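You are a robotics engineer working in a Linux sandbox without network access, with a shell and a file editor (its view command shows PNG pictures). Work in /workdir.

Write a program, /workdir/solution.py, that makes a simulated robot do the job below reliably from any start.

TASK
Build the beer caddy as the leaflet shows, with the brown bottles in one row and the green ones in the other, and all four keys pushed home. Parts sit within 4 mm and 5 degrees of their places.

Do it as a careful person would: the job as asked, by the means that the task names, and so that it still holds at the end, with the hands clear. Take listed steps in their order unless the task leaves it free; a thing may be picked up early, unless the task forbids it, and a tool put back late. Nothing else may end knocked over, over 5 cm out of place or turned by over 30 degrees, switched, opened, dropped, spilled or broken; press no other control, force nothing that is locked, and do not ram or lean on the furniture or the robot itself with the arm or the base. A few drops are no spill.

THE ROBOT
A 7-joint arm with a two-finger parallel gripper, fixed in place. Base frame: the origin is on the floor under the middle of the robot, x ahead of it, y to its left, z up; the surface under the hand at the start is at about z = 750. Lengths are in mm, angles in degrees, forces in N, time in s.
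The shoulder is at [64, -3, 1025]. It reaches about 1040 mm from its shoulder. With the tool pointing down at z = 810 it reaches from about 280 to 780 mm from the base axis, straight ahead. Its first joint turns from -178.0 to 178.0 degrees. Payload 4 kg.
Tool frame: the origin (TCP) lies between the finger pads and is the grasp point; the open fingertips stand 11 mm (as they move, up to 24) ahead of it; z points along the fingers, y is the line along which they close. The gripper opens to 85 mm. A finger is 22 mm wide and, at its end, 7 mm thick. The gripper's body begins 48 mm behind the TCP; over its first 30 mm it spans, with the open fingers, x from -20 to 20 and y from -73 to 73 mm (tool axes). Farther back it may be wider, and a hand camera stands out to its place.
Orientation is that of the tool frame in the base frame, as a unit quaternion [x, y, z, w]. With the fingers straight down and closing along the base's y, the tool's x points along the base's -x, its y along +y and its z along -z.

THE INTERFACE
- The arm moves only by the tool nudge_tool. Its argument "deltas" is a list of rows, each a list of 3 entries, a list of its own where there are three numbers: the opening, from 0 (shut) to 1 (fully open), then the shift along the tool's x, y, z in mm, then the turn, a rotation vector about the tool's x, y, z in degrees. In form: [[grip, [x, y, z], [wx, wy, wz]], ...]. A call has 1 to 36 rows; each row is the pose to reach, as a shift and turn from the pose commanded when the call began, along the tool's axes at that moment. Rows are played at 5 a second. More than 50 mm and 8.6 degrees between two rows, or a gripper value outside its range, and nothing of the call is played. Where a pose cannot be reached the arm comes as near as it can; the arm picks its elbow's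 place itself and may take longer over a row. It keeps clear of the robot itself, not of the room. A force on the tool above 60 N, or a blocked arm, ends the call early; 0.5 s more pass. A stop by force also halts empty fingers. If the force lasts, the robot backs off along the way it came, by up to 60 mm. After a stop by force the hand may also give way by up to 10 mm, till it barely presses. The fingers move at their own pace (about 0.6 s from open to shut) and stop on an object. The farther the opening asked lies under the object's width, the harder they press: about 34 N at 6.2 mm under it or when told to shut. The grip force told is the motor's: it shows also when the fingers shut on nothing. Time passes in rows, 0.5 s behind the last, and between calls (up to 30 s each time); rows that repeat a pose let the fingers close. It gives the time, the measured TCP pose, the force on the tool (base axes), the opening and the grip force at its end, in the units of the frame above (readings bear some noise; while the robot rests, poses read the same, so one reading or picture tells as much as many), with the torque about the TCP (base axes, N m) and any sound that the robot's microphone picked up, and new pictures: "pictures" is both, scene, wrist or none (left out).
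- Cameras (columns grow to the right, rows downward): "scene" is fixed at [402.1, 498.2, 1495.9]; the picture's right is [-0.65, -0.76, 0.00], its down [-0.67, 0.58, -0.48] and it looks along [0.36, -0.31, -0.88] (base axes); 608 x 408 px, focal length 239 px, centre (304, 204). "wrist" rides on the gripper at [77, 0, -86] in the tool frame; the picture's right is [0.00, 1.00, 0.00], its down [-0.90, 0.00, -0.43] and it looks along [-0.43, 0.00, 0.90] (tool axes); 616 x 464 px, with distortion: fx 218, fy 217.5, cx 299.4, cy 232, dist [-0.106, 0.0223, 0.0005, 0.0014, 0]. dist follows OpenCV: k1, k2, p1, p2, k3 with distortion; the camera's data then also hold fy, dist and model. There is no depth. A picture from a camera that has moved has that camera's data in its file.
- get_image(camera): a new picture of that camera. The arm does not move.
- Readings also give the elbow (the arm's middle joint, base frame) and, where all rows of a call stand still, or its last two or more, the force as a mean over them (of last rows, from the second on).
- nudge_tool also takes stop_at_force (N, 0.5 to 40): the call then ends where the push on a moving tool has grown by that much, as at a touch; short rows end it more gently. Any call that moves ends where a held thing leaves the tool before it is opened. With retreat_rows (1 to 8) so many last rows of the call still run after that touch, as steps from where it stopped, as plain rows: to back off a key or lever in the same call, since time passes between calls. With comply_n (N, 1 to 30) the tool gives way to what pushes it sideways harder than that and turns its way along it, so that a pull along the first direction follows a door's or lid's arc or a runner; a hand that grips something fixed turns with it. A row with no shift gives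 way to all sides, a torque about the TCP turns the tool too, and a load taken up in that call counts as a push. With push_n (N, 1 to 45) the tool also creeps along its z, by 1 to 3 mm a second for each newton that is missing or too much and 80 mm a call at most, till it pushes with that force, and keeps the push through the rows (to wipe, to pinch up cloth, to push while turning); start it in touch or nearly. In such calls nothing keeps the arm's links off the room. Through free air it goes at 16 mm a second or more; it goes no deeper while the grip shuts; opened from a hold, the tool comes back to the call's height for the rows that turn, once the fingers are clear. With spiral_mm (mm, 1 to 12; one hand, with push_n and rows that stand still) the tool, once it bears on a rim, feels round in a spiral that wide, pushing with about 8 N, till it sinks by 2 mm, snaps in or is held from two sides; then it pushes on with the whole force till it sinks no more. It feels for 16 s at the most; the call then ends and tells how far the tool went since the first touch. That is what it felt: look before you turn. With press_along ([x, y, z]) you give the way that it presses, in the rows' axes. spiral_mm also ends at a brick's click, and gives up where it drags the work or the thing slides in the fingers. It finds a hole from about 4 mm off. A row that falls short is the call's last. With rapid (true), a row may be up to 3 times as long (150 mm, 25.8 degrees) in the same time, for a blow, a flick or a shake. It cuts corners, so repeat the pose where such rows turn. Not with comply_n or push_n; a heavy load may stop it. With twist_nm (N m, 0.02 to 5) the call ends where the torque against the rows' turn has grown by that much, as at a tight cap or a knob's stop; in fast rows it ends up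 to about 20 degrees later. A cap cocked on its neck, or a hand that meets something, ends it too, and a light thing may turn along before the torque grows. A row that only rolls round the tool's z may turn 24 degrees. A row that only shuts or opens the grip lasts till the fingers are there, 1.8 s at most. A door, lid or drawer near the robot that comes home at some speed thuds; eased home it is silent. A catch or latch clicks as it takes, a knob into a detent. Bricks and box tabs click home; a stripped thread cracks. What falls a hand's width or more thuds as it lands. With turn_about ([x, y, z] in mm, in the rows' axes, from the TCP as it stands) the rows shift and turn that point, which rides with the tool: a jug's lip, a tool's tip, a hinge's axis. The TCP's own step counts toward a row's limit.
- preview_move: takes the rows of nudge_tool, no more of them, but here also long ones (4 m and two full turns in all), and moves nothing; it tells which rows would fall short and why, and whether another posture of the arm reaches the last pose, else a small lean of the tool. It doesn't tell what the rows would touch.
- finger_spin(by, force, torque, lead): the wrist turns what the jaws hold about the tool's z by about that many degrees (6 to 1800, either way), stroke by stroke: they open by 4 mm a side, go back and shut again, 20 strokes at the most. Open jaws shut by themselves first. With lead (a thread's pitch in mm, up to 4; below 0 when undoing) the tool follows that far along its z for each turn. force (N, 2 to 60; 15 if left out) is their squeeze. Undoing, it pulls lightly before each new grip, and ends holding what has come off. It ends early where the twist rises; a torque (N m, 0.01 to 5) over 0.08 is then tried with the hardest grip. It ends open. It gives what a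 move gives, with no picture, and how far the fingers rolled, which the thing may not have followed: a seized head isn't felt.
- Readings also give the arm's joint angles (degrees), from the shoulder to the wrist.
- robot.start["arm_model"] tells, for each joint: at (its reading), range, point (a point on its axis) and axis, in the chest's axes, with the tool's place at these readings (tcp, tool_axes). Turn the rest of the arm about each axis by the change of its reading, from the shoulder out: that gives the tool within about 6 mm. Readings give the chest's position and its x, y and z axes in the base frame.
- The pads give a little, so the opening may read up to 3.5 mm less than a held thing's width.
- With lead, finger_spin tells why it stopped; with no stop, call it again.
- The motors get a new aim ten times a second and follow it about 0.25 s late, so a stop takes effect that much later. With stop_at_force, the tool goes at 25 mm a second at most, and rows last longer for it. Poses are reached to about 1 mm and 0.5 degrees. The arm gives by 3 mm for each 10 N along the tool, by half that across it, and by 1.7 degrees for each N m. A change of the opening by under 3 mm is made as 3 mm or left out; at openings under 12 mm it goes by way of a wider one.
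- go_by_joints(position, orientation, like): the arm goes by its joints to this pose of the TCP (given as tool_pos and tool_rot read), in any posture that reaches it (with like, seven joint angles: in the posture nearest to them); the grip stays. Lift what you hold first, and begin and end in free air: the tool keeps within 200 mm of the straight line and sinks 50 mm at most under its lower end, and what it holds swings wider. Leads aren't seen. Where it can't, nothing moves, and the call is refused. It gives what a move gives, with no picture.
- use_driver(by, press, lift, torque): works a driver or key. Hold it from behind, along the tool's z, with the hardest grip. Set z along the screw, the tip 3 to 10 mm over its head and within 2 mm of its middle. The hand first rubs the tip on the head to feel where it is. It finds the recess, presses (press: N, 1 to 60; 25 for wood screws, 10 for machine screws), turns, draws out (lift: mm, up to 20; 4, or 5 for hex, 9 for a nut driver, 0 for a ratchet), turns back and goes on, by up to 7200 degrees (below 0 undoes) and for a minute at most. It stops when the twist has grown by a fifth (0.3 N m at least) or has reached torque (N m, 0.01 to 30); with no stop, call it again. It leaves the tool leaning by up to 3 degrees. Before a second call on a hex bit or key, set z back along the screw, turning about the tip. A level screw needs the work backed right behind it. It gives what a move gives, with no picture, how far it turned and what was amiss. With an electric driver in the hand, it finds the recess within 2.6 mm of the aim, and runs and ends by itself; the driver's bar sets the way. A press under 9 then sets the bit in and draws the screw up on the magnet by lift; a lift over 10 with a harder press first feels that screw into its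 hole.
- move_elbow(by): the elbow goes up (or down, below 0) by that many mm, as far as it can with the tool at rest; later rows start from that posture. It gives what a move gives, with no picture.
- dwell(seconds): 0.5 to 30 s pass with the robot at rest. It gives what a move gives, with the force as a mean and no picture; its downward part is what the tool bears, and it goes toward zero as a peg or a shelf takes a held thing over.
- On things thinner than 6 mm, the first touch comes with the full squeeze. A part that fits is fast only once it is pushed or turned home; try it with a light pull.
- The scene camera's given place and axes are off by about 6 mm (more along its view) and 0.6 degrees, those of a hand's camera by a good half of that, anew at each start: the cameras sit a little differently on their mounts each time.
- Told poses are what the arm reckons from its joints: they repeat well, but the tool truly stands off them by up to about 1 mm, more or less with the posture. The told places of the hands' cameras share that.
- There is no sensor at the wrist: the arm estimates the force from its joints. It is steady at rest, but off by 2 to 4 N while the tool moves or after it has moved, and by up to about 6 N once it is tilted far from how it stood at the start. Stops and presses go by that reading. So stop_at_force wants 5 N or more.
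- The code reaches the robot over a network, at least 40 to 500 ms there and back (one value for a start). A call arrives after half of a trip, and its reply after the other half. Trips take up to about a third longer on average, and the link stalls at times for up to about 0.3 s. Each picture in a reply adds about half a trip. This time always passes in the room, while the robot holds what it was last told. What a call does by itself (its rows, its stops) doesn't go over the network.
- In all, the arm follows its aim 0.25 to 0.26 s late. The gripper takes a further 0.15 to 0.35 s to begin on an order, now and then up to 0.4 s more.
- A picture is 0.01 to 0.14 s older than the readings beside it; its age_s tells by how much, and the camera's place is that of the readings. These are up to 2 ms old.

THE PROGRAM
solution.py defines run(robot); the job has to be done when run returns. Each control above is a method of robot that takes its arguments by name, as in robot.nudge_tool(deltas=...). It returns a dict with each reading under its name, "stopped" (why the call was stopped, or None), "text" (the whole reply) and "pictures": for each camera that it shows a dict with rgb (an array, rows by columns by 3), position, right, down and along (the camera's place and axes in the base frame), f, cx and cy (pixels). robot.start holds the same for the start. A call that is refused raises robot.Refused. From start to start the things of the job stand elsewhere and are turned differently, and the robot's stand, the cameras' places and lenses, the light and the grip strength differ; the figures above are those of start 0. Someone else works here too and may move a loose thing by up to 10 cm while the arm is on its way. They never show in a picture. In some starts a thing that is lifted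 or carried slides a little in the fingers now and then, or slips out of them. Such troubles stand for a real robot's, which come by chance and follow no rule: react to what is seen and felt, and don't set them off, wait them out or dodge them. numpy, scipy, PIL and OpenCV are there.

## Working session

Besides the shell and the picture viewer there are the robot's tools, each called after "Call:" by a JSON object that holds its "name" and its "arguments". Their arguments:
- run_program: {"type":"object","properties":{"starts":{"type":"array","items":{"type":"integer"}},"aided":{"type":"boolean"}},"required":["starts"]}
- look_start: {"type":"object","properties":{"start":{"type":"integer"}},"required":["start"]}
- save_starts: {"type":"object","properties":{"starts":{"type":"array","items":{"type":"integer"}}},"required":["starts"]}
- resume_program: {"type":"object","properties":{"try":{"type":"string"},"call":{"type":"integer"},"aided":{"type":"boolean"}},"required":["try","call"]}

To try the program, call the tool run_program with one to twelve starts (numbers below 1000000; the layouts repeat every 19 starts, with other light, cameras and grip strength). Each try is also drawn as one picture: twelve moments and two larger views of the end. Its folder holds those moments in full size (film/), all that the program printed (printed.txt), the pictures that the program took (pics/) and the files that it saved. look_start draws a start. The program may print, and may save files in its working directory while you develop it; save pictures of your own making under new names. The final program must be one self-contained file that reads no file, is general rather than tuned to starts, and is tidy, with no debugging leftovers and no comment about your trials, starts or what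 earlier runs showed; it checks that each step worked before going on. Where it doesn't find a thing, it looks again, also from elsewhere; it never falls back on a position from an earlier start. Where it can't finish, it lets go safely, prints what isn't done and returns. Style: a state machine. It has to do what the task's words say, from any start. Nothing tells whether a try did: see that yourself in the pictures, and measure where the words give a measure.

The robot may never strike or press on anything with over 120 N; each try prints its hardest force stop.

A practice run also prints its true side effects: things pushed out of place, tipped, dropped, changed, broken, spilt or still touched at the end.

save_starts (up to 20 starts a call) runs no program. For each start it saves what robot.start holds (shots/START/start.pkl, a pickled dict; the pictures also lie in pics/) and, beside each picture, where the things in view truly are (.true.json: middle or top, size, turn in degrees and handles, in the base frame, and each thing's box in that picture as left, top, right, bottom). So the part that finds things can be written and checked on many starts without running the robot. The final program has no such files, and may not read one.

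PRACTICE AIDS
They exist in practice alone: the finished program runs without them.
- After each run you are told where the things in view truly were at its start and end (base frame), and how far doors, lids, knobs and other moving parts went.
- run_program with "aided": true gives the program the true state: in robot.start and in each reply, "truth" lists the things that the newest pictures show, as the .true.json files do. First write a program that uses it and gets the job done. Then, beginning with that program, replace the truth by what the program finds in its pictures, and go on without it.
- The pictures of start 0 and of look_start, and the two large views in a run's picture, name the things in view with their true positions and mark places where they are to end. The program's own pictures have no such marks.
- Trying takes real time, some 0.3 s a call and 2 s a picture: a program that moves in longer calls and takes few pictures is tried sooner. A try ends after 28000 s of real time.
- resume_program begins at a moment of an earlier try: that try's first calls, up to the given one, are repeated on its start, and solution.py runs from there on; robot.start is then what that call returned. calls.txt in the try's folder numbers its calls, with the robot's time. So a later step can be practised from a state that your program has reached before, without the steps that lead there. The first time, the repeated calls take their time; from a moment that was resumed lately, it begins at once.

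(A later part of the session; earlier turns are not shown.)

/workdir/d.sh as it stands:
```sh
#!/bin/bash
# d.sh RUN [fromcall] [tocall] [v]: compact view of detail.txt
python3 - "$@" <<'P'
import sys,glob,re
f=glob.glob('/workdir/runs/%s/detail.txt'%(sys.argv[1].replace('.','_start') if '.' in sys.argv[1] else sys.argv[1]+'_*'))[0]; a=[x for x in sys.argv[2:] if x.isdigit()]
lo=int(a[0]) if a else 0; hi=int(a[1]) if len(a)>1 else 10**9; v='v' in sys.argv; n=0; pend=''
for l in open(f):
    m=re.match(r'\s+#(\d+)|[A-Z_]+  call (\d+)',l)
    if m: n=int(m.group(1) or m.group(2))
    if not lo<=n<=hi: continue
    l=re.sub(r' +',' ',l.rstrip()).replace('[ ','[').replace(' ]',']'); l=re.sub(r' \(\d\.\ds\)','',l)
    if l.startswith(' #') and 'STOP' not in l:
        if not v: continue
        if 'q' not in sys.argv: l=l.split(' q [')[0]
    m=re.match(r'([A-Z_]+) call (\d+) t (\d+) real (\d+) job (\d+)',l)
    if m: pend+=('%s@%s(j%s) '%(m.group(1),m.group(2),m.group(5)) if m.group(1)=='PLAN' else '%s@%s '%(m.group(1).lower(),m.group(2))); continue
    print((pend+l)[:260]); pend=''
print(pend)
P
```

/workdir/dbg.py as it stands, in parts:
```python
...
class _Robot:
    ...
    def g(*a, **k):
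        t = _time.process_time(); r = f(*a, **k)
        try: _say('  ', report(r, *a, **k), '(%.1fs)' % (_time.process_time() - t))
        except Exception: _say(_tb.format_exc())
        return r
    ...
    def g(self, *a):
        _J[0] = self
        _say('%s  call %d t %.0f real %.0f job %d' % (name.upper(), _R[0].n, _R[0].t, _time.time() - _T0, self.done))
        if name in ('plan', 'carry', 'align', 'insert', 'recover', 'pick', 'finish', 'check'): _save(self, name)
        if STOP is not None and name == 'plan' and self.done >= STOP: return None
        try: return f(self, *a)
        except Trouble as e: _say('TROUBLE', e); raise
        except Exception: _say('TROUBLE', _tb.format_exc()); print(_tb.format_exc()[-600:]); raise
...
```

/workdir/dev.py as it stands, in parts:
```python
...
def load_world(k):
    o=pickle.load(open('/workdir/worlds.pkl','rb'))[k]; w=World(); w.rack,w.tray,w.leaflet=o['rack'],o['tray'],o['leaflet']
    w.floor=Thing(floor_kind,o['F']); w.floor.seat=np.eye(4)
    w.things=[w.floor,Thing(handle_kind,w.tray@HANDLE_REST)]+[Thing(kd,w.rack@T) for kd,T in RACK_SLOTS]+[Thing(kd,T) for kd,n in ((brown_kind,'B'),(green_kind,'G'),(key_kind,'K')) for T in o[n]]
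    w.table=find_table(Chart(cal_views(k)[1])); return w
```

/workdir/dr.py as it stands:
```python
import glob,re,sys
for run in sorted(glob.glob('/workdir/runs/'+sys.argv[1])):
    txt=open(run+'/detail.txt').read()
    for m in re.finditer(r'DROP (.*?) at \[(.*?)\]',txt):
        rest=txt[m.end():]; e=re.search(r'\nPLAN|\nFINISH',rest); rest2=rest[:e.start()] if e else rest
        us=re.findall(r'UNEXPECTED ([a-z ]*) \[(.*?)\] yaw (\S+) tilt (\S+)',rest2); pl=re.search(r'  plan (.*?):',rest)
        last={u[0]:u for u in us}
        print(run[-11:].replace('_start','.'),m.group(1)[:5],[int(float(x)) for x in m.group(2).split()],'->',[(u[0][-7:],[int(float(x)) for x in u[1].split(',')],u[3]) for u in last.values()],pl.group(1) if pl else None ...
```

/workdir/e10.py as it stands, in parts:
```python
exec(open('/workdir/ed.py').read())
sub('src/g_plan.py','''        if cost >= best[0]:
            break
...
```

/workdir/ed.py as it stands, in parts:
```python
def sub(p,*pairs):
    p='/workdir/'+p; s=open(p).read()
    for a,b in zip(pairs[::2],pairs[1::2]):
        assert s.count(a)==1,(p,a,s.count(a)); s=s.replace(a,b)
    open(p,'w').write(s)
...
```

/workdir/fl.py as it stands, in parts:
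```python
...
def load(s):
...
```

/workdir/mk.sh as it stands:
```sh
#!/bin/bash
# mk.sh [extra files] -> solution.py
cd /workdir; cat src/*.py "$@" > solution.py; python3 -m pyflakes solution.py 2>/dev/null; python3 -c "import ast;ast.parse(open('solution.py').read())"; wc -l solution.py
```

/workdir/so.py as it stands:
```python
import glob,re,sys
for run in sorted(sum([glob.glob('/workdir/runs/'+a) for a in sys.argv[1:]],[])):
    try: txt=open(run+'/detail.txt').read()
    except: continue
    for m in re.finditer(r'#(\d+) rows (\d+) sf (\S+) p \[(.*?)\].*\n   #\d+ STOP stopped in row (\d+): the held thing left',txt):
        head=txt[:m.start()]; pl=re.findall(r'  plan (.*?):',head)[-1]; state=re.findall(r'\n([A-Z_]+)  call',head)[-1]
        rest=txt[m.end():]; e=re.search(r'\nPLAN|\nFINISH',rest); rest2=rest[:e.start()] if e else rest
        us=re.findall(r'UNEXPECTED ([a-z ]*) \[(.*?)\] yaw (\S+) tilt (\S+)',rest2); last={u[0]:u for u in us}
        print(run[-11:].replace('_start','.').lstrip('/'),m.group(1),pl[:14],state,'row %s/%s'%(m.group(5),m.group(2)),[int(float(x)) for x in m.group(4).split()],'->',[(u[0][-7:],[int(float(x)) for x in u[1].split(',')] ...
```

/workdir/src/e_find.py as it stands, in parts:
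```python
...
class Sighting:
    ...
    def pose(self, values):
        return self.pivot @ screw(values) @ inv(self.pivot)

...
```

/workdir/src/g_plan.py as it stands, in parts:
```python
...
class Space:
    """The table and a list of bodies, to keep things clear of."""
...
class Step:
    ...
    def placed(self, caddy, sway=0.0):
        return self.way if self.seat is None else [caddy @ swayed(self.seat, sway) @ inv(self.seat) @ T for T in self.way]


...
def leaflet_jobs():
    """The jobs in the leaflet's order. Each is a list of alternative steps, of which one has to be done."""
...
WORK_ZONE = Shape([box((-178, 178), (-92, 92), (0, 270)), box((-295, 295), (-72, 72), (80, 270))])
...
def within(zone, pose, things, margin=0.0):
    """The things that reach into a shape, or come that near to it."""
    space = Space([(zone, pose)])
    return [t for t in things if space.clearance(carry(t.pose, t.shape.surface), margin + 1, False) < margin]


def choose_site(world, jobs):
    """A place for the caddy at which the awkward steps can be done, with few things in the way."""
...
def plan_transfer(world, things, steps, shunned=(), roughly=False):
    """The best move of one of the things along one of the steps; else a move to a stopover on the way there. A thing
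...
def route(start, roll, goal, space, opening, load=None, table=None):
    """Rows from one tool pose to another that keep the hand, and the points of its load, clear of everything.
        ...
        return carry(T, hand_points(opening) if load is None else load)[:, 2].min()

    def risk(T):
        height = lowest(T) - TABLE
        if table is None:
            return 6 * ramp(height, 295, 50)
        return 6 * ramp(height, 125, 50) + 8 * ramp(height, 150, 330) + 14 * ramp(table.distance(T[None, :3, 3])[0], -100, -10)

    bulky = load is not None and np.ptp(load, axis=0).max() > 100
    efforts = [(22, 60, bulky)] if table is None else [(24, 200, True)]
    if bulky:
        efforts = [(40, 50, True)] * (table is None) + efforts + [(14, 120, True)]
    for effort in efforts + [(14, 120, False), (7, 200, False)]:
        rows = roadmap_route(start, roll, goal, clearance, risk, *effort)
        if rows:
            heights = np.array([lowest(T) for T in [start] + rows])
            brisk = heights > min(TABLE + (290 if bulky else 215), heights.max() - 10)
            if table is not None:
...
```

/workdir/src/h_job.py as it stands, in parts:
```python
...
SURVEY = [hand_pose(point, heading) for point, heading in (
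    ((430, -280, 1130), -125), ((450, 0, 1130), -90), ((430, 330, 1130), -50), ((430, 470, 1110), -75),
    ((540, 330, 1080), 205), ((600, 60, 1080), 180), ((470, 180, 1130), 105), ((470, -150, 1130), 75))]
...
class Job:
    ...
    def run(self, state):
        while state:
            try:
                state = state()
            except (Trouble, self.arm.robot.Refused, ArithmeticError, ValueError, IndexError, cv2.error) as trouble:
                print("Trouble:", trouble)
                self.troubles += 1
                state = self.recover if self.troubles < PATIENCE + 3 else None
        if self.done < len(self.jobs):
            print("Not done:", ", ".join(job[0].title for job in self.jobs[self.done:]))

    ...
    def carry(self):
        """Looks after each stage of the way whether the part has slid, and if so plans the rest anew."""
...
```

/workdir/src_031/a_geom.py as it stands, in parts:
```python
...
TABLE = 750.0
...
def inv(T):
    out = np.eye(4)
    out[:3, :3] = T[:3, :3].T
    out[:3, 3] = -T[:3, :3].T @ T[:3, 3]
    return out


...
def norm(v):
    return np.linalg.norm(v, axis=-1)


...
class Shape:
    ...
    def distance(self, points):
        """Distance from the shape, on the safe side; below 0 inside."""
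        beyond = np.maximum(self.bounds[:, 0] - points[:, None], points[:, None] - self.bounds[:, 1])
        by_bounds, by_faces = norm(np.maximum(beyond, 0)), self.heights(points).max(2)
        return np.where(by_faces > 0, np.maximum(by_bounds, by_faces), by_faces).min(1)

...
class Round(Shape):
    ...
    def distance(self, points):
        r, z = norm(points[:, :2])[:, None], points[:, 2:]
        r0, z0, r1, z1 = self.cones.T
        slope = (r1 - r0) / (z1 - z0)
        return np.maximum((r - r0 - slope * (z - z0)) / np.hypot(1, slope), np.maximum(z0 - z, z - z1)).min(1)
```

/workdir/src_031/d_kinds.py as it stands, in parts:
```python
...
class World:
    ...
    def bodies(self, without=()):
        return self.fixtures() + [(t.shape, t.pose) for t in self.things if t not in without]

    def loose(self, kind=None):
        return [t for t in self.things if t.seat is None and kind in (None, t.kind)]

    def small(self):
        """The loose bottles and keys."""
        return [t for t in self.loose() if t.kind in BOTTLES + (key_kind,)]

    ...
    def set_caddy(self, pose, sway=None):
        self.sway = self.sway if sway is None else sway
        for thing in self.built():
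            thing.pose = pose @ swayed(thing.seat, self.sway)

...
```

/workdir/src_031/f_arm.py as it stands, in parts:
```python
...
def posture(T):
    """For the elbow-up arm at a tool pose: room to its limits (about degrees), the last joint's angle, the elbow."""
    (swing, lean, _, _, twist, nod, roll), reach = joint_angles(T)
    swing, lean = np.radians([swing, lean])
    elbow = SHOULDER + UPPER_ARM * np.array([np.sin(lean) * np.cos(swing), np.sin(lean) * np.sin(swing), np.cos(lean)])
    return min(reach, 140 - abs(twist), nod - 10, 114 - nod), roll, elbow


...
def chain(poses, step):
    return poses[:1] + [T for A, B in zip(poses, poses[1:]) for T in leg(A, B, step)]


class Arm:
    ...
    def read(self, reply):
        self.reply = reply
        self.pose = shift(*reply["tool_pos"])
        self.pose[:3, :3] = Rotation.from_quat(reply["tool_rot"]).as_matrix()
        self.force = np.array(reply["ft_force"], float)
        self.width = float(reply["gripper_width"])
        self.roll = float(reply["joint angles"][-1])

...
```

```bash
cd /workdir && python3 - <<'E'
exec(open('ed.py').read())
sub('src/g_plan.py',"    bulky = load is not None and np.ptp(load, axis=0).max() > 100\n","    bulky = load is not None and float(np.ptp(load, axis=0).max()) > 100\n")
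sub('src/h_job.py',"            except (Trouble, self.arm.robot.Refused, ArithmeticError, ValueError, IndexError, cv2.error) as trouble:","            except Exception as trouble:")
E
./mk.sh; cat > t72.py <<'E'
# carry routes of everything else
exec(open('dev.py').read())
import time
def stats(start,rows,load,w):
    P=chain([start]+rows,10); h=np.array([carry(T,load)[:,2].min()-TABLE for T in P]); e=np.array([-w.table.distance(carry(T,load.mean(0))[None])[0] for T in P])
    p=np.array([T[:3,3] for T in P]); d=np.r_[0,norm(np.diff(p,axis=0))]
    return 'L%4d hmax%4d hmean%4d edge%4d'%(d.sum(),h.max(),np.average(h,weights=d),e.min())
for k in map(int,sys.argv[1:]):
    w=load_world(k); jobs=leaflet_jobs(); w.site=choose_site(w,jobs); w.set_caddy(w.site); print('==',k,w.site[:2,3],'edge',w.table.low[0])
    for t in within(WORK_ZONE,w.site,w.small()): w.things.remove(t)
    for i,steps in enumerate(jobs):
        if i==16: continue
        things=w.loose(steps[0].kind)
        if not things: continue
        tr=plan_transfer(w,things,steps); th,st,g=tr.thing,tr.step,tr.grasp
        here=tr.exit[-1]@th.pose@tr.take@g.hold; goal=st.placed(w.floor.pose)[0]@tr.put@g.hold; load=carry(inv(g.hold),th.shape.surface); out=[]
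        if i in (2,3) or i>8:
          for tb in (None,w.table):
            t0=time.time(); r=route(here,posture(here)[1],goal,Space(w.bodies([th])),g.width,load,tb); out.append('%s %2d+%2d %.1fs'%(stats(here,r[0]+r[1],load,w),len(r[0]),len(r[1]),time.time()-t0))
          print(i,st.title[:9].ljust(9),' | '.join(out),flush=True)
        th.seat=steps[0].seat if i!=15 else jobs[16][0].seat; th.pose=w.floor.pose@th.seat
    r=route(SURVEY[1],0,SURVEY[3],Space(w.bodies()),85); print(len(r[0]),len(r[1]))
E
OMP_NUM_THREADS=1 OPENBLAS_NUM_THREADS=1 python3 t72.py 3 7
```

```text
2667 solution.py
== 3 [520.    17.42] edge 373.0
2 floor key L 655 hmax 300 hmean 203 edge 154 37+ 6 0.2s | L 308 hmax 133 hmean 109 edge 169 11+20 0.7s
3 floor key L 873 hmax 333 hmean 237 edge 113 60+ 6 0.2s | L 869 hmax 320 hmean 212 edge  93 74+ 5 20.7s
9 brown bot L 601 hmax 308 hmean 248 edge  86 16+ 3 0.2s | L 483 hmax 239 hmean 151 edge  26 19+ 8 1.2s
10 brown bot L 633 hmax 314 hmean 245 edge  93 21+ 3 0.2s | L 604 hmax 239 hmean 148 edge  98 19+ 6 1.6s
11 brown bot L 619 hmax 349 hmean 246 edge 103 19+ 3 0.2s | L 582 hmax 253 hmean 153 edge 103 16+11 1.2s
12 green bot L 714 hmax 348 hmean 267 edge  71 20+ 4 0.2s | L 680 hmax 239 hmean 141 edge  78 21+ 4 1.4s
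13 green bot L 717 hmax 333 hmean 224 edge 157 24+ 8 2.2s | L 741 hmax 239 hmean 142 edge 182 18+ 7 0.6s
14 green bot L 792 hmax 312 hmean 228 edge 107 58+ 4 10.5s | L 870 hmax 312 hmean 196 edge 107 71+ 8 14.5s
15 handle in L 918 hmax 326 hmean 278 edge   6 51+ 3 0.6s | L 791 hmax 299 hmean 243 edge  68 47+13 29.6s
17 set down  L1311 hmax 321 hmean 261 edge  52 34+ 6 0.2s | L1002 hmax 160 hmean 128 edge  52 40+ 5 0.8s
13 0
== 7 [495.   -42.19] edge 322.0
2 set down  L 615 hmax 275 hmean 187 edge   4 26+ 6 0.2s | L 364 hmax 163 hmean 121 edge  11 21+ 6 0.5s
3 set down  L1264 hmax 325 hmean 254 edge  47 29+ 6 0.2s | L 906 hmax 150 hmean 126 edge  47 27+ 7 0.9s
9 brown bot L 620 hmax 315 hmean 253 edge  89 17+ 3 0.1s | L 503 hmax 327 hmean 226 edge 103 16+ 8 2.0s
10 brown bot L 693 hmax 347 hmean 262 edge 129 23+ 3 0.2s | L 582 hmax 239 hmean 150 edge 129 18+ 7 1.2s
12 green bot L 702 hmax 335 hmean 261 edge 138 21+ 5 0.2s | L 516 hmax 239 hmean 146 edge 200 13+ 7 0.5s
13 green bot L 762 hmax 310 hmean 261 edge  44 20+ 4 0.2s | L 747 hmax 240 hmean 140 edge  79 19+ 6 0.6s
14 green bot L 822 hmax 339 hmean 227 edge 113 27+ 3 0.2s | L 563 hmax 239 hmean 148 edge 215 14+ 6 0.4s
15 handle in L 194 hmax 238 hmean 150 edge 152 17+ 0 0.1s | L 219 hmax 238 hmean 152 edge 156  5+11 0.4s
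17 set down  L 814 hmax 316 hmean 213 edge  19 32+ 8 0.2s | L 671 hmax 169 hmean 129 edge  47 22+ 6 0.4s
13 0
```

```bash
cd /workdir && ./mk.sh dbg.py drop.py && echo "DROPS = {**{j: ('carry','no','no','no','no') for j in (2,3,17,18)}, **{j: ('carry','carry','lift')+('no',)*7 for j in range(9,15)}, 15: ('lift','carry','carry','no')}; PATIENCE = 6" >> solution.py
```

```text
2828 solution.py
```

Call:
{"name": "run_program", "arguments": {"starts": [76,77,78,79,80,81,82,83,84,85], "aided": true}}

```text
start 76: the program ran to its end; ended at 2368 s after 848 calls; force stops 0; side effects: none; picture: runs/033_start76/film.png
truly, at the start (base frame, mm): caddy floor middle [512.0, 131.0, 763.0], turned 25.0 degrees; caddy end middle [528.0, -337.0, 892.0], turned -95.0 degrees; caddy side middle [536.0, -250.0, 798.0], turned -5.0 degrees; short divider middle [468.0, -111.0, 788.0], turned -95.0 degrees; caddy end middle [532.0, -294.0, 892.0], turned -95.0 degrees; caddy side middle [540.0, -206.0, 798.0], turned -5.0 degrees; short divider middle [627.0, -125.0, 788.0], turned -95.0 degrees; long divider middle [544.0, -162.0, 790.0], turned -5.0 degrees; caddy handle middle [528.0, 378.0, 778.0], turned 1.0 degrees; wedge key middle [545.0, 341.0, 780.0], turned 67.0 degrees; wedge key middle [439.0, 284.0, 772.0], turned -126.0 degrees; wedge key middle [448.0, 329.0, 780.0], turned 47.0 degrees; wedge key middle [717.0, 402.0, 772.0], turned -33.0 degrees; amber ale bottle middle [447.0, 447.0, 853.0], turned -144.0 degrees; amber ale bottle middle [527.0, 447.0, 853.0], turned -89.0 degrees; amber ale bottle middle [632.0, 448.0, 853.0], turned -89.0 degrees
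truly, at the end (base frame, mm): caddy floor middle [523.0, 103.0, 763.0], turned 79.0 degrees; caddy end middle [504.0, 2.0, 884.0], turned -101.0 degrees; caddy side middle [457.0, 115.0, 825.0], turned 79.0 degrees; short divider middle [517.0, 71.0, 806.0], turned -101.0 degrees; caddy end middle [542.0, 203.0, 884.0], turned -101.0 degrees; caddy side middle [590.0, 90.0, 825.0], turned 79.0 degrees; short divider middle [529.0, 135.0, 806.0], turned -101.0 degrees; long divider middle [523.0, 103.0, 803.0], turned 79.0 degrees; caddy handle middle [527.0, 377.0, 782.0], turned 1.0 degrees; wedge key middle [545.0, 341.0, 780.0], turned 67.0 degrees; wedge key middle [545.0, 217.0, 776.0], turned 80.0 degrees; wedge key middle [424.0, -164.0, 765.0], turned -164.0 degrees; amber ale bottle middle [502.0, 174.0, 871.0], turned -169.0 degrees; amber ale bottle middle [478.0, 45.0, 871.0], turned -160.0 degrees; amber ale bottle middle [491.0, 109.0, 871.0], turned -114.0 degrees; pale ale bottle middle [569.0, 160.0, 871.0], turned -157.0 degrees
Trouble: dropped
Trouble: the part does not go in
Trouble: the part does not go in
Trouble: dropped
Trouble: dropped
Trouble: no way to take a handle
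Trouble: no way to take a handle
Trouble: no way to take a handle
Trouble: no way to take a handle
Trouble: no way to take a handle
Not done: handle into one end, handle into the other end, handle key, handle key
END job 15 calls 848 t 2368 real 3185

start 77: the program ran to its end; ended at 1511 s after 596 calls; force stops 0; side effects: caddy pale1 broken; spilled 233 ml or g; something was spilt; picture: runs/033_start77/film.png
truly, at the start (base frame, mm): caddy floor middle [518.0, -25.0, 763.0], turned -30.0 degrees; caddy end middle [488.0, -414.0, 892.0], turned -85.0 degrees; caddy side middle [480.0, -327.0, 798.0], turned 5.0 degrees; short divider middle [390.0, -201.0, 788.0], turned -85.0 degrees; caddy end middle [484.0, -370.0, 892.0], turned -85.0 degrees; caddy side middle [477.0, -283.0, 798.0], turned 5.0 degrees; short divider middle [549.0, -188.0, 788.0], turned -85.0 degrees; long divider middle [473.0, -239.0, 790.0], turned 5.0 degrees; caddy handle middle [502.0, 276.0, 778.0], turned -1.0 degrees; wedge key middle [573.0, 316.0, 780.0], turned 153.0 degrees; wedge key middle [335.0, 255.0, 772.0], turned 88.0 degrees; wedge key middle [572.0, 163.0, 757.0], turned -53.0 degrees; wedge key middle [621.0, 170.0, 772.0], turned -37.0 degrees; amber ale bottle middle [407.0, 338.0, 853.0], turned -73.0 degrees; amber ale bottle middle [503.0, 345.0, 853.0], turned -91.0 degrees; amber ale bottle middle [639.0, 344.0, 853.0], turned 72.0 degrees
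truly, at the end (base frame, mm): caddy floor middle [424.0, 12.0, 763.0], turned -91.0 degrees; caddy end middle [423.0, -90.0, 884.0], turned -90.0 degrees; caddy side middle [356.0, 13.0, 825.0], turned 89.0 degrees; short divider middle [424.0, -20.0, 806.0], turned -90.0 degrees; caddy end middle [425.0, 115.0, 884.0], turned -91.0 degrees; caddy side middle [492.0, 12.0, 825.0], turned 89.0 degrees; short divider middle [425.0, 46.0, 806.0], turned -91.0 degrees; long divider middle [424.0, 13.0, 803.0], turned 89.0 degrees; caddy handle middle [502.0, 276.0, 778.0], turned -1.0 degrees; wedge key middle [573.0, 316.0, 780.0], turned 153.0 degrees; wedge key middle [423.0, -103.0, 776.0], turned -91.0 degrees; wedge key middle [572.0, 163.0, 757.0], turned -53.0 degrees; amber ale bottle middle [389.0, -51.0, 871.0], turned -120.0 degrees; amber ale bottle middle [390.0, 79.0, 871.0], turned -121.0 degrees; amber ale bottle middle [391.0, 13.0, 871.0], turned 42.0 degrees; pale ale bottle middle [460.0, 78.0, 871.0], turned -137.0 degrees
Trouble: dropped
Trouble: dropped
Trouble: no way to take a green bottle
Trouble: no way to take a green bottle
Trouble: no way to take a green bottle
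Trouble: no way to take a green bottle
Trouble: no way to take a green bottle
Trouble: no way to take a green bottle
Not done: green bottle, handle into one end, handle into the other end, handle key, handle key
END job 14 calls 596 t 1511 real 2373

start 78: the program ran to its end; ended at 1899 s after 777 calls; force stops 0; side effects: none; picture: runs/033_start78/film.png
truly, at the start (base frame, mm): caddy floor middle [513.0, -92.0, 763.0], turned 36.0 degrees; caddy end middle [506.0, -487.0, 892.0], turned -88.0 degrees; caddy side middle [502.0, -399.0, 798.0], turned 2.0 degrees; short divider middle [418.0, -270.0, 788.0], turned -88.0 degrees; caddy end middle [504.0, -443.0, 892.0], turned -88.0 degrees; caddy side middle [501.0, -355.0, 798.0], turned 2.0 degrees; short divider middle [578.0, -265.0, 788.0], turned -88.0 degrees; long divider middle [499.0, -311.0, 790.0], turned 2.0 degrees; caddy handle middle [480.0, 221.0, 778.0], turned 0.0 degrees; wedge key middle [564.0, 116.0, 761.0], turned 20.0 degrees; wedge key middle [398.0, 186.0, 780.0], turned 94.0 degrees; wedge key middle [520.0, 167.0, 782.0], turned -90.0 degrees; wedge key middle [637.0, 116.0, 772.0], turned 5.0 degrees; amber ale bottle middle [375.0, 290.0, 853.0], turned -90.0 degrees; amber ale bottle middle [480.0, 290.0, 853.0], turned -90.0 degrees; amber ale bottle middle [762.0, 296.0, 777.0], turned 84.0 degrees
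truly, at the end (base frame, mm): caddy floor middle [444.0, -51.0, 763.0], turned 90.0 degrees; caddy end middle [444.0, -153.0, 884.0], turned -90.0 degrees; caddy side middle [512.0, -51.0, 825.0], turned 90.0 degrees; caddy end middle [444.0, 51.0, 884.0], turned -90.0 degrees; caddy side middle [376.0, -51.0, 825.0], turned 90.0 degrees; caddy handle middle [444.0, -50.0, 996.0], turned 90.0 degrees; wedge key middle [443.0, 66.0, 1004.0], turned -90.0 degrees; wedge key middle [444.0, -167.0, 1004.0], turned 90.0 degrees; wedge key middle [445.0, -167.0, 776.0], turned -90.0 degrees; amber ale bottle middle [410.0, -116.0, 871.0], turned -150.0 degrees; amber ale bottle middle [410.0, 15.0, 871.0], turned -119.0 degrees; amber ale bottle middle [410.0, -52.0, 871.0], turned -9.0 degrees; pale ale bottle middle [477.0, -114.0, 871.0], turned 45.0 degrees; pale ale bottle middle [477.0, 14.0, 871.0], turned -138.0 degrees; pale ale bottle middle [478.0, -50.0, 871.0], turned -44.0 degrees
Trouble: dropped
Trouble: dropped
END job 19 calls 777 t 1898 real 2607

start 79: the program ran to its end; ended at 2121 s after 853 calls; force stops 0; side effects: none; picture: runs/033_start79/film.png
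truly, at the start (base frame, mm): caddy floor middle [611.0, 6.0, 763.0], turned -172.0 degrees; caddy end middle [563.0, -405.0, 892.0], turned -96.0 degrees; caddy side middle [571.0, -317.0, 798.0], turned -6.0 degrees; short divider middle [505.0, -178.0, 788.0], turned -96.0 degrees; caddy end middle [567.0, -361.0, 892.0], turned -96.0 degrees; caddy side middle [576.0, -274.0, 798.0], turned -6.0 degrees; short divider middle [664.0, -194.0, 788.0], turned -96.0 degrees; long divider middle [580.0, -230.0, 790.0], turned -6.0 degrees; caddy handle middle [580.0, 279.0, 778.0], turned -2.0 degrees; wedge key middle [588.0, 207.0, 780.0], turned -179.0 degrees; wedge key middle [483.0, 161.0, 757.0], turned 117.0 degrees; wedge key middle [658.0, 200.0, 769.0], turned 72.0 degrees; wedge key middle [732.0, 198.0, 780.0], turned -82.0 degrees; amber ale bottle middle [478.0, 352.0, 853.0], turned -92.0 degrees; amber ale bottle middle [604.0, 338.0, 853.0], turned -96.0 degrees; amber ale bottle middle [704.0, 352.0, 853.0], turned -39.0 degrees
truly, at the end (base frame, mm): caddy floor middle [524.0, 16.0, 763.0], turned 81.0 degrees; caddy end middle [541.0, 116.0, 884.0], turned -99.0 degrees; caddy side middle [458.0, 26.0, 825.0], turned 81.0 degrees; short divider middle [520.0, -17.0, 806.0], turned -99.0 degrees; caddy end middle [508.0, -85.0, 884.0], turned -99.0 degrees; caddy side middle [592.0, 4.0, 825.0], turned 81.0 degrees; short divider middle [530.0, 48.0, 806.0], turned -99.0 degrees; long divider middle [525.0, 16.0, 803.0], turned -99.0 degrees; caddy handle middle [525.0, 16.0, 996.0], turned 81.0 degrees; wedge key middle [506.0, -98.0, 1004.0], turned -99.0 degrees; wedge key middle [543.0, 131.0, 1004.0], turned 81.0 degrees; wedge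 key middle [544.0, 130.0, 776.0], turned 81.0 degrees; amber ale bottle middle [546.0, -54.0, 871.0], turned -131.0 degrees; amber ale bottle middle [568.0, 73.0, 871.0], turned -106.0 degrees; amber ale bottle middle [557.0, 11.0, 871.0], turned -78.0 degrees; pale ale bottle middle [481.0, -43.0, 871.0], turned -73.0 degrees
Trouble: the hand touched something
Trouble: dropped
Trouble: dropped
Trouble: dropped
END job 19 calls 853 t 2121 real 2896

start 80: the program ran to its end; ended at 1803 s after 733 calls; force stops 0; side effects: none; picture: runs/033_start80/film.png
truly, at the start (base frame, mm): caddy floor middle [527.0, -99.0, 763.0], turned 92.0 degrees; caddy end middle [481.0, -526.0, 892.0], turned -88.0 degrees; caddy side middle [479.0, -438.0, 798.0], turned 2.0 degrees; short divider middle [395.0, -308.0, 788.0], turned -88.0 degrees; caddy end middle [480.0, -482.0, 892.0], turned -88.0 degrees; caddy side middle [477.0, -394.0, 798.0], turned 2.0 degrees; short divider middle [555.0, -304.0, 788.0], turned -88.0 degrees; long divider middle [476.0, -350.0, 790.0], turned 2.0 degrees; caddy handle middle [473.0, 183.0, 778.0], turned 0.0 degrees; wedge key middle [353.0, 129.0, 782.0], turned -90.0 degrees; wedge key middle [550.0, 248.0, 780.0], turned -172.0 degrees; wedge key middle [395.0, 103.0, 780.0], turned 107.0 degrees; wedge key middle [659.0, 149.0, 772.0], turned -94.0 degrees; amber ale bottle middle [328.0, 256.0, 853.0], turned 160.0 degrees; amber ale bottle middle [473.0, 252.0, 853.0], turned -90.0 degrees; amber ale bottle middle [551.0, 110.0, 853.0], turned -54.0 degrees
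truly, at the end (base frame, mm): caddy floor middle [448.0, -94.0, 763.0], turned 90.0 degrees; caddy end middle [448.0, -196.0, 884.0], turned -90.0 degrees; caddy side middle [516.0, -93.0, 825.0], turned 90.0 degrees; caddy end middle [447.0, 8.0, 884.0], turned -90.0 degrees; caddy side middle [380.0, -94.0, 825.0], turned 90.0 degrees; caddy handle middle [448.0, -93.0, 996.0], turned 90.0 degrees; wedge key middle [449.0, -210.0, 776.0], turned -90.0 degrees; wedge key middle [448.0, -209.0, 1004.0], turned 90.0 degrees; wedge key middle [448.0, 23.0, 1004.0], turned 90.0 degrees; wedge key middle [447.0, 22.0, 776.0], turned -90.0 degrees; amber ale bottle middle [415.0, -27.0, 871.0], turned 122.0 degrees; amber ale bottle middle [414.0, -159.0, 871.0], turned -132.0 degrees; amber ale bottle middle [416.0, -92.0, 871.0], turned -84.0 degrees; pale ale bottle middle [482.0, -158.0, 871.0], turned -165.0 degrees; pale ale bottle middle [481.0, -92.0, 871.0], turned -165.0 degrees; pale ale bottle middle [482.0, -29.0, 871.0], turned 121.0 degrees
Trouble: the side has slid too far in the fingers
Trouble: dropped
Trouble: dropped
END job 19 calls 733 t 1803 real 2479

start 81: the program ran to its end; ended at 2409 s after 905 calls; force stops 0; side effects: none; picture: runs/033_start81/film.png
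truly, at the start (base frame, mm): caddy floor middle [541.0, -53.0, 763.0], turned -20.0 degrees; caddy end middle [498.0, -483.0, 892.0], turned -89.0 degrees; caddy side middle [497.0, -395.0, 798.0], turned 1.0 degrees; short divider middle [415.0, -264.0, 788.0], turned -89.0 degrees; caddy end middle [498.0, -439.0, 892.0], turned -89.0 degrees; caddy side middle [496.0, -351.0, 798.0], turned 1.0 degrees; short divider middle [575.0, -262.0, 788.0], turned -89.0 degrees; long divider middle [496.0, -307.0, 790.0], turned 1.0 degrees; caddy handle middle [480.0, 221.0, 778.0], turned 0.0 degrees; wedge key middle [556.0, 184.0, 780.0], turned 160.0 degrees; wedge key middle [481.0, 164.0, 780.0], turned 73.0 degrees; wedge key middle [281.0, 210.0, 761.0], turned 100.0 degrees; wedge key middle [669.0, 144.0, 772.0], turned 124.0 degrees; amber ale bottle middle [324.0, 297.0, 853.0], turned 171.0 degrees; amber ale bottle middle [455.0, 300.0, 853.0], turned 56.0 degrees; amber ale bottle middle [566.0, 286.0, 853.0], turned 95.0 degrees
truly, at the end (base frame, mm): caddy floor middle [447.0, -46.0, 763.0], turned -90.0 degrees; caddy end middle [447.0, -148.0, 884.0], turned -90.0 degrees; caddy side middle [515.0, -46.0, 825.0], turned 90.0 degrees; caddy end middle [447.0, 56.0, 884.0], turned -90.0 degrees; caddy side middle [379.0, -46.0, 825.0], turned 90.0 degrees; caddy handle middle [447.0, -46.0, 996.0], turned 90.0 degrees; wedge key middle [447.0, -162.0, 1004.0], turned -90.0 degrees; wedge key middle [448.0, 70.0, 1004.0], turned -91.0 degrees; wedge key middle [447.0, -162.0, 776.0], turned 90.0 degrees; amber ale bottle middle [413.0, -45.0, 871.0], turned 108.0 degrees; amber ale bottle middle [412.0, -111.0, 871.0], turned 14.0 degrees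; amber ale bottle middle [413.0, 21.0, 871.0], turned 60.0 degrees; pale ale bottle middle [481.0, -110.0, 871.0], turned -147.0 degrees; pale ale bottle middle [480.0, 20.0, 871.0], turned -166.0 degrees; pale ale bottle middle [479.0, -47.0, 871.0], turned -78.0 degrees
Trouble: the floor is not where it was
Trouble: dropped
Trouble: dropped
Trouble: dropped
Trouble: the arm was stopped on its way
END job 19 calls 905 t 2409 real 3227

start 82: the program ran to its end; ended at 2524 s after 847 calls; force stops 0; side effects: none; picture: runs/033_start82/film.png
truly, at the start (base frame, mm): caddy floor middle [416.0, -146.0, 763.0], turned 29.0 degrees; caddy end middle [506.0, -536.0, 892.0], turned -89.0 degrees; caddy side middle [504.0, -448.0, 798.0], turned 1.0 degrees; short divider middle [421.0, -318.0, 788.0], turned -89.0 degrees; caddy end middle [505.0, -492.0, 892.0], turned -89.0 degrees; caddy side middle [503.0, -404.0, 798.0], turned 1.0 degrees; short divider middle [581.0, -314.0, 788.0], turned -89.0 degrees; long divider middle [502.0, -360.0, 790.0], turned 1.0 degrees; caddy handle middle [480.0, 171.0, 778.0], turned 0.0 degrees; wedge key middle [351.0, 84.0, 772.0], turned 0.0 degrees; wedge key middle [426.0, 247.0, 780.0], turned 154.0 degrees; wedge key middle [469.0, 91.0, 780.0], turned -32.0 degrees; wedge key middle [662.0, 175.0, 772.0], turned 97.0 degrees; amber ale bottle middle [375.0, 240.0, 853.0], turned -90.0 degrees; amber ale bottle middle [480.0, 240.0, 853.0], turned -90.0 degrees; amber ale bottle middle [615.0, 239.0, 853.0], turned 176.0 degrees
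truly, at the end (base frame, mm): caddy floor middle [470.0, -112.0, 763.0], turned 90.0 degrees; caddy end middle [471.0, -214.0, 884.0], turned -90.0 degrees; caddy side middle [538.0, -111.0, 825.0], turned 90.0 degrees; caddy end middle [469.0, -9.0, 884.0], turned -90.0 degrees; caddy side middle [402.0, -112.0, 825.0], turned 90.0 degrees; caddy handle middle [470.0, -112.0, 996.0], turned 90.0 degrees; wedge key middle [471.0, -227.0, 776.0], turned -89.0 degrees; wedge key middle [471.0, -228.0, 1004.0], turned 91.0 degrees; wedge key middle [553.0, -281.0, 760.0], turned 91.0 degrees; wedge key middle [469.0, 4.0, 776.0], turned -90.0 degrees; amber ale bottle middle [436.0, -46.0, 871.0], turned -135.0 degrees; amber ale bottle middle [435.0, -111.0, 871.0], turned -150.0 degrees; amber ale bottle middle [437.0, -176.0, 871.0], turned 130.0 degrees; pale ale bottle middle [503.0, -46.0, 871.0], turned 143.0 degrees; pale ale bottle middle [504.0, -110.0, 871.0], turned 154.0 degrees; bottle board middle [480.0, 225.0, 766.0], turned -90.0 degrees
Trouble: dropped
Trouble: no way to take a key
Trouble: dropped
Trouble: dropped
Trouble: dropped
Trouble: no way to take a key
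Trouble: no way to take a key
Trouble: the key is not where it was
Trouble: no way to take a key
Trouble: no way to take a key
Trouble: no way to take a key
Not done: handle key
END job 18 calls 847 t 2524 real 3438

start 83: the program ran to its end; ended at 2053 s after 811 calls; force stops 0; side effects: none; picture: runs/033_start83/film.png
truly, at the start (base frame, mm): caddy floor middle [591.0, -41.0, 763.0], turned 17.0 degrees; caddy end middle [517.0, -470.0, 892.0], turned -91.0 degrees; caddy side middle [519.0, -382.0, 798.0], turned -1.0 degrees; short divider middle [442.0, -248.0, 788.0], turned -91.0 degrees; caddy end middle [518.0, -426.0, 892.0], turned -91.0 degrees; caddy side middle [520.0, -338.0, 798.0], turned -1.0 degrees; short divider middle [602.0, -251.0, 788.0], turned -91.0 degrees; long divider middle [521.0, -294.0, 790.0], turned -1.0 degrees; caddy handle middle [530.0, 221.0, 778.0], turned 0.0 degrees; wedge key middle [361.0, 299.0, 772.0], turned -136.0 degrees; wedge key middle [373.0, 107.0, 757.0], turned 77.0 degrees; wedge key middle [605.0, 131.0, 762.0], turned 57.0 degrees; wedge key middle [708.0, 169.0, 772.0], turned -81.0 degrees; amber ale bottle middle [425.0, 290.0, 853.0], turned -90.0 degrees; amber ale bottle middle [450.0, 156.0, 853.0], turned -142.0 degrees; amber ale bottle middle [635.0, 290.0, 853.0], turned -90.0 degrees
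truly, at the end (base frame, mm): caddy floor middle [495.0, -43.0, 763.0], turned -89.0 degrees; caddy end middle [492.0, 59.0, 884.0], turned -89.0 degrees; caddy side middle [427.0, -44.0, 825.0], turned 91.0 degrees; short divider middle [494.0, -9.0, 806.0], turned -89.0 degrees; caddy end middle [497.0, -145.0, 884.0], turned -89.0 degrees; caddy side middle [562.0, -41.0, 825.0], turned 91.0 degrees; short divider middle [496.0, -76.0, 806.0], turned -89.0 degrees; long divider middle [495.0, -43.0, 803.0], turned 91.0 degrees; caddy handle middle [495.0, -44.0, 996.0], turned 91.0 degrees; wedge key middle [492.0, 73.0, 776.0], turned 91.0 degrees; wedge key middle [493.0, 72.0, 1004.0], turned -89.0 degrees; wedge key middle [497.0, -159.0, 1004.0], turned 91.0 degrees; wedge key middle [497.0, -159.0, 776.0], turned -89.0 degrees; amber ale bottle middle [529.0, -106.0, 871.0], turned -148.0 degrees; amber ale bottle middle [528.0, -43.0, 871.0], turned 117.0 degrees; amber ale bottle middle [525.0, 23.0, 871.0], turned -90.0 degrees
Trouble: dropped
Trouble: dropped
Trouble: dropped
Trouble: dropped
END job 19 calls 811 t 2053 real 2746

start 84: the program ran to its end; ended at 1670 s after 698 calls; force stops 0; side effects: none; picture: runs/033_start84/film.png
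truly, at the start (base frame, mm): caddy floor middle [537.0, -16.0, 763.0], turned 177.0 degrees; caddy end middle [489.0, -462.0, 892.0], turned -95.0 degrees; caddy side middle [498.0, -374.0, 798.0], turned -5.0 degrees; short divider middle [430.0, -235.0, 788.0], turned -95.0 degrees; caddy end middle [494.0, -418.0, 892.0], turned -95.0 degrees; caddy side middle [502.0, -330.0, 798.0], turned -5.0 degrees; short divider middle [590.0, -250.0, 788.0], turned -95.0 degrees; long divider middle [506.0, -286.0, 790.0], turned -5.0 degrees; caddy handle middle [480.0, 221.0, 778.0], turned 0.0 degrees; wedge key middle [598.0, 132.0, 762.0], turned -90.0 degrees; wedge key middle [564.0, 159.0, 769.0], turned -74.0 degrees; wedge key middle [281.0, 128.0, 757.0], turned 22.0 degrees; wedge key middle [649.0, 117.0, 772.0], turned -50.0 degrees; amber ale bottle middle [336.0, 297.0, 853.0], turned -79.0 degrees; amber ale bottle middle [489.0, 302.0, 853.0], turned 103.0 degrees; amber ale bottle middle [585.0, 290.0, 853.0], turned -90.0 degrees
truly, at the end (base frame, mm): caddy floor middle [470.0, -39.0, 763.0], turned 89.0 degrees; caddy end middle [468.0, -142.0, 884.0], turned -91.0 degrees; caddy side middle [537.0, -40.0, 825.0], turned 89.0 degrees; caddy end middle [470.0, 64.0, 884.0], turned -91.0 degrees; caddy side middle [401.0, -38.0, 825.0], turned 89.0 degrees; short divider middle [469.0, -5.0, 806.0], turned -90.0 degrees; long divider middle [469.0, -38.0, 803.0], turned -91.0 degrees; caddy handle middle [469.0, -39.0, 996.0], turned 89.0 degrees; wedge key middle [468.0, -155.0, 1004.0], turned -91.0 degrees; wedge key middle [471.0, 77.0, 1004.0], turned 89.0 degrees; wedge key middle [468.0, -155.0, 776.0], turned 89.0 degrees; wedge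 key middle [471.0, 78.0, 776.0], turned -91.0 degrees; amber ale bottle middle [435.0, -104.0, 871.0], turned -140.0 degrees; amber ale bottle middle [436.0, -38.0, 871.0], turned 58.0 degrees; amber ale bottle middle [437.0, 27.0, 871.0], turned -121.0 degrees; pale ale bottle middle [501.0, 29.0, 871.0], turned -138.0 degrees
Trouble: dropped
Trouble: dropped
END job 19 calls 698 t 1670 real 2293

start 85: the program ran to its end; ended at 1371 s after 494 calls; force stops 0; side effects: none; picture: runs/033_start85/film.png
truly, at the start (base frame, mm): caddy floor middle [519.0, 65.0, 763.0], turned 152.0 degrees; caddy end middle [496.0, -386.0, 892.0], turned -89.0 degrees; caddy side middle [494.0, -298.0, 798.0], turned 1.0 degrees; short divider middle [411.0, -168.0, 788.0], turned -89.0 degrees; caddy end middle [495.0, -342.0, 892.0], turned -89.0 degrees; caddy side middle [493.0, -254.0, 798.0], turned 1.0 degrees; short divider middle [571.0, -164.0, 788.0], turned -89.0 degrees; long divider middle [492.0, -210.0, 790.0], turned 1.0 degrees; caddy handle middle [479.0, 315.0, 778.0], turned 0.0 degrees; wedge key middle [517.0, 239.0, 782.0], turned -139.0 degrees; wedge key middle [554.0, 247.0, 780.0], turned 1.0 degrees; wedge key middle [651.0, 395.0, 772.0], turned -54.0 degrees; wedge key middle [690.0, 316.0, 772.0], turned 50.0 degrees; amber ale bottle middle [350.0, 395.0, 853.0], turned 100.0 degrees; amber ale bottle middle [460.0, 392.0, 853.0], turned -154.0 degrees; amber ale bottle middle [584.0, 384.0, 853.0], turned -90.0 degrees
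truly, at the end (base frame, mm): caddy floor middle [448.0, 46.0, 763.0], turned 90.0 degrees; caddy end middle [448.0, -57.0, 884.0], turned -90.0 degrees; caddy side middle [380.0, 45.0, 825.0], turned 90.0 degrees; short divider middle [448.0, 13.0, 806.0], turned -90.0 degrees; caddy end middle [448.0, 148.0, 884.0], turned -90.0 degrees; caddy side middle [516.0, 46.0, 825.0], turned 90.0 degrees; short divider middle [448.0, 79.0, 806.0], turned -90.0 degrees; long divider middle [448.0, 46.0, 803.0], turned 90.0 degrees; caddy handle middle [479.0, 315.0, 778.0], turned 0.0 degrees; wedge key middle [517.0, 238.0, 781.0], turned -142.0 degrees; wedge key middle [448.0, -70.0, 776.0], turned -89.0 degrees; wedge key middle [651.0, 395.0, 772.0], turned -54.0 degrees; amber ale bottle middle [415.0, 112.0, 871.0], turned 56.0 degrees; amber ale bottle middle [519.0, 416.0, 786.0], turned -42.0 degrees; amber ale bottle middle [415.0, -19.0, 871.0], turned -134.0 degrees; pale ale bottle middle [411.0, 474.0, 853.0], turned 90.0 degrees
Trouble: dropped
Trouble: no way to take a brown bottle
Trouble: no way to take a brown bottle
Trouble: no way to take a brown bottle
Trouble: no way to take a brown bottle
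Trouble: no way to take a brown bottle
Trouble: no way to take a brown bottle
Not done: brown bottle, green bottle, green bottle, green bottle, handle into one end, handle into the other end, handle key, handle key
END job 11 calls 494 t 1371 real 1984
```

```bash
cd /workdir && python3 dr.py '033*' | cut -c1-220; python3 so.py '033*' | cut -c1-200
```

```text
033.76 key [444, -170, 1092] -> [('dge key', [424, -164, 765], '90')] set down the key
033.76 brown [619, 447, 957] -> [(' bottle', [625, 445, 853], '0')] brown bottle
033.76 handl [527, 380, 808] -> [(' handle', [527, 377, 782], '25')] None
033.77 brown [405, 338, 869] -> [(' bottle', [408, 338, 873], '0')] brown bottle
033.77 green [466, 410, 1029] -> [] green bottle
033.78 green [594, 395, 878] -> [] green bottle
033.78 handl [479, 222, 823] -> [(' handle', [480, 221, 778], '0')] handle into one end
033.79 green [454, 430, 937] -> [] green bottle
033.79 handl [579, 281, 803] -> [(' handle', [580, 279, 778], '0')] handle into one end
033.79 key [480, -499, 853] -> [] set down the key
033.80 green [475, 4, 1153] -> [] green bottle
033.80 handl [473, 182, 802] -> [(' handle', [474, 183, 778], '0')] handle into one end
033.81 brown [455, 299, 888] -> [] brown bottle
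033.81 green [577, 275, 1039] -> [] set down the green bottle
033.81 handl [465, 218, 845] -> [(' handle', [461, 212, 787], '22')] handle into one end
033.82 key [471, -266, 1074] -> [('dge key', [553, -281, 760], '87')] set down the key
033.82 brown [615, 238, 878] -> [] brown bottle
033.82 green [609, 341, 934] -> [] green bottle
033.82 handl [465, 171, 926] -> [(' handle', [466, 172, 779], '28')] handle into one end
033.83 brown [365, 480, 1090] -> [(' bottle', [442, 581, 778], '90')] brown bottle
033.83 brown [636, 288, 873] -> [] brown bottle
033.83 green [402, 383, 868] -> [] green bottle
033.83 green [618, 360, 932] -> [] green bottle
033.84 green [374, 376, 869] -> [] green bottle
033.84 handl [480, 220, 822] -> [(' handle', [480, 221, 778], '0')] handle into one end
033.85 brown [413, 360, 1043] -> [(' bottle', [519, 416, 786], '90')] brown bottle
033.81 834 handle key CARRY row 6/12 [414, 226, 1120] -> [('dge key', [398, 288, 769], '90')]
```

```bash
cd /workdir && ./d.sh 033.76 | tail -32 | cut -c1-250; echo; ./d.sh 033.85 | tail -22 | cut -c1-250
```

```text
TROUBLE no way to take a handle
recover@777 rise@778 survey@778  check_panels []
 [204] key pic 795 score 1.13 at [424.2 -162.9 765.] z [-100. 0. 0.] T-est [0. 1. 0.4] yaw 5.3 tilt 90/90.0
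 [205] key pic 795 score 0.51 at [545.4 342.4 780.] z [0. 0. 100.] T-est [-1.5 -0.1 0.] yaw -0.1 tilt 0/0.0
 [206] key pic 795 score 0.46 at [502.6 -8.3 772.] z [0. 0. 100.] T-est [-2.9 0.9 4.] yaw 2.1 tilt 0/0.0
 [207] stock pic 795 ['handl 527,378 t25', 'key 424,-162 t90', 'key 545,342 t0'] (13.8s)
examine@795 PLAN@795(j15)  plan None
 plan None
TROUBLE no way to take a handle
recover@795 rise@796 survey@796  check_panels []
 [208] key pic 812 score 1.09 at [424.5 -162.9 765.] z [-100. 0. 0.] T-est [0. 1. 0.7] yaw 5.0 tilt 90/90.0
 [209] key pic 812 score 0.59 at [545.2 342.9 780.] z [0. 0. 100.] T-est [-1.8 -0.5 0.] yaw -2.1 tilt 0/0.0
 [210] stock pic 812 ['handl 527,378 t25', 'key 424,-162 t90', 'key 545,342 t0'] (13.2s)
examine@812 PLAN@812(j15)  plan None
 plan None
TROUBLE no way to take a handle
recover@812 rise@813 survey@813  check_panels []
 [211] key pic 829 score 1.10 at [424.2 -163.2 765.] z [-100. 0. 0.] T-est [0. 0.8 0.4] yaw 5.4 tilt 90/90.0
 [212] key pic 829 score 0.74 at [545.4 342.6 780.] z [0. 0. 100.] T-est [-1.7 -0.2 0.] yaw -2.7 tilt 0/0.0
 [213] key pic 829 score 0.62 at [486.5 -3.2 757.] z [-100. 0. 0.] T-est [-19. -15. 6.8] yaw 41.6 tilt 0/90.0
 [214] stock pic 829 ['handl 527,378 t25', 'key 424,-163 t90', 'key 545,342 t0'] (14.0s)
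examine@829 PLAN@829(j15)  plan None
 plan None
TROUBLE no way to take a handle
recover@829 rise@830 survey@830  check_panels []
 [215] key pic 846 score 1.07 at [424.3 -162.9 765.] z [-100. 0. 0.] T-est [0. 1. 0.5] yaw 4.8 tilt 90/90.0
 [216] key pic 846 score 0.41 at [545. 342.9 780.] z [0. 0. 100.] T-est [-1.8 -0.7 0.] yaw -1.7 tilt 0/0.0
 [217] stock pic 846 ['handl 527,378 t25', 'key 424,-162 t90', 'key 545,342 t0'] (13.2s)
examine@846 PLAN@846(j15)  plan None
 plan None
TROUBLE no way to take a handle
recover@846 finish@847 

examine@451 PLAN@451(j11)  plan None
 plan None
TROUBLE no way to take a brown bottle
recover@451 rise@452 survey@452  check_panels []
 [115] key pic 468 score 0.84 at [650.3 395.2 772.] z [0. 0. 100.] T-est [-0.5 -0.5 0.] yaw -0.3 tilt 0/0.0
 [116] key pic 468 score 0.88 at [515.6 238. 780.] z [0. 0. 100.] T-est [1.1 -0.9 1.] yaw 1.1 tilt 4/0.0
 [117] stock pic 468 ['handl 478,315 t0', 'green 727,463 t94', 'green 478,471 t0', 'green 410,474 t0', 'key 515,238 t0', 'key 650,395 t0'] (12.7s)
examine@468 PLAN@468(j11)  plan None
 plan None
TROUBLE no way to take a brown bottle
recover@468 rise@469 survey@469  check_panels []
 [118] key pic 485 score 0.89 at [515.9 237.7 780.] z [0. 0. 100.] T-est [1.1 -0.5 1.] yaw -1.5 tilt 4/0.0
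 [119] key pic 485 score 0.90 at [650.4 395. 772.] z [0. 0. 100.] T-est [-0.3 -0.5 0.] yaw 3.7 tilt 0/0.0
 [120] stock pic 485 ['handl 478,315 t0', 'brown 517,416 t90', 'green 410,474 t0', 'green 478,472 t0', 'green 727,463 t94', 'key 515,237 t0', 'key 650,395 t0'] (11.7s)
examine@485 PLAN@485(j11)  plan set down the brown bottle: brown bottle at [517.6 416.1 787.1] tilt 90 g9 -> [648.6 31.3 777.6]
inspect@485  [121] refit pic 491 brown bottle d [0.2 1.4 -2.1 -0.7 0.6 0.8] sh 0.69 n 183 T-est [-1.1 -1.9 -0.3] yaw - tilt 90/91.6
 plan None
 plan None
PLAN@491(j11)  plan None
 plan None
TROUBLE no way to take a brown bottle
recover@491 finish@492 
```

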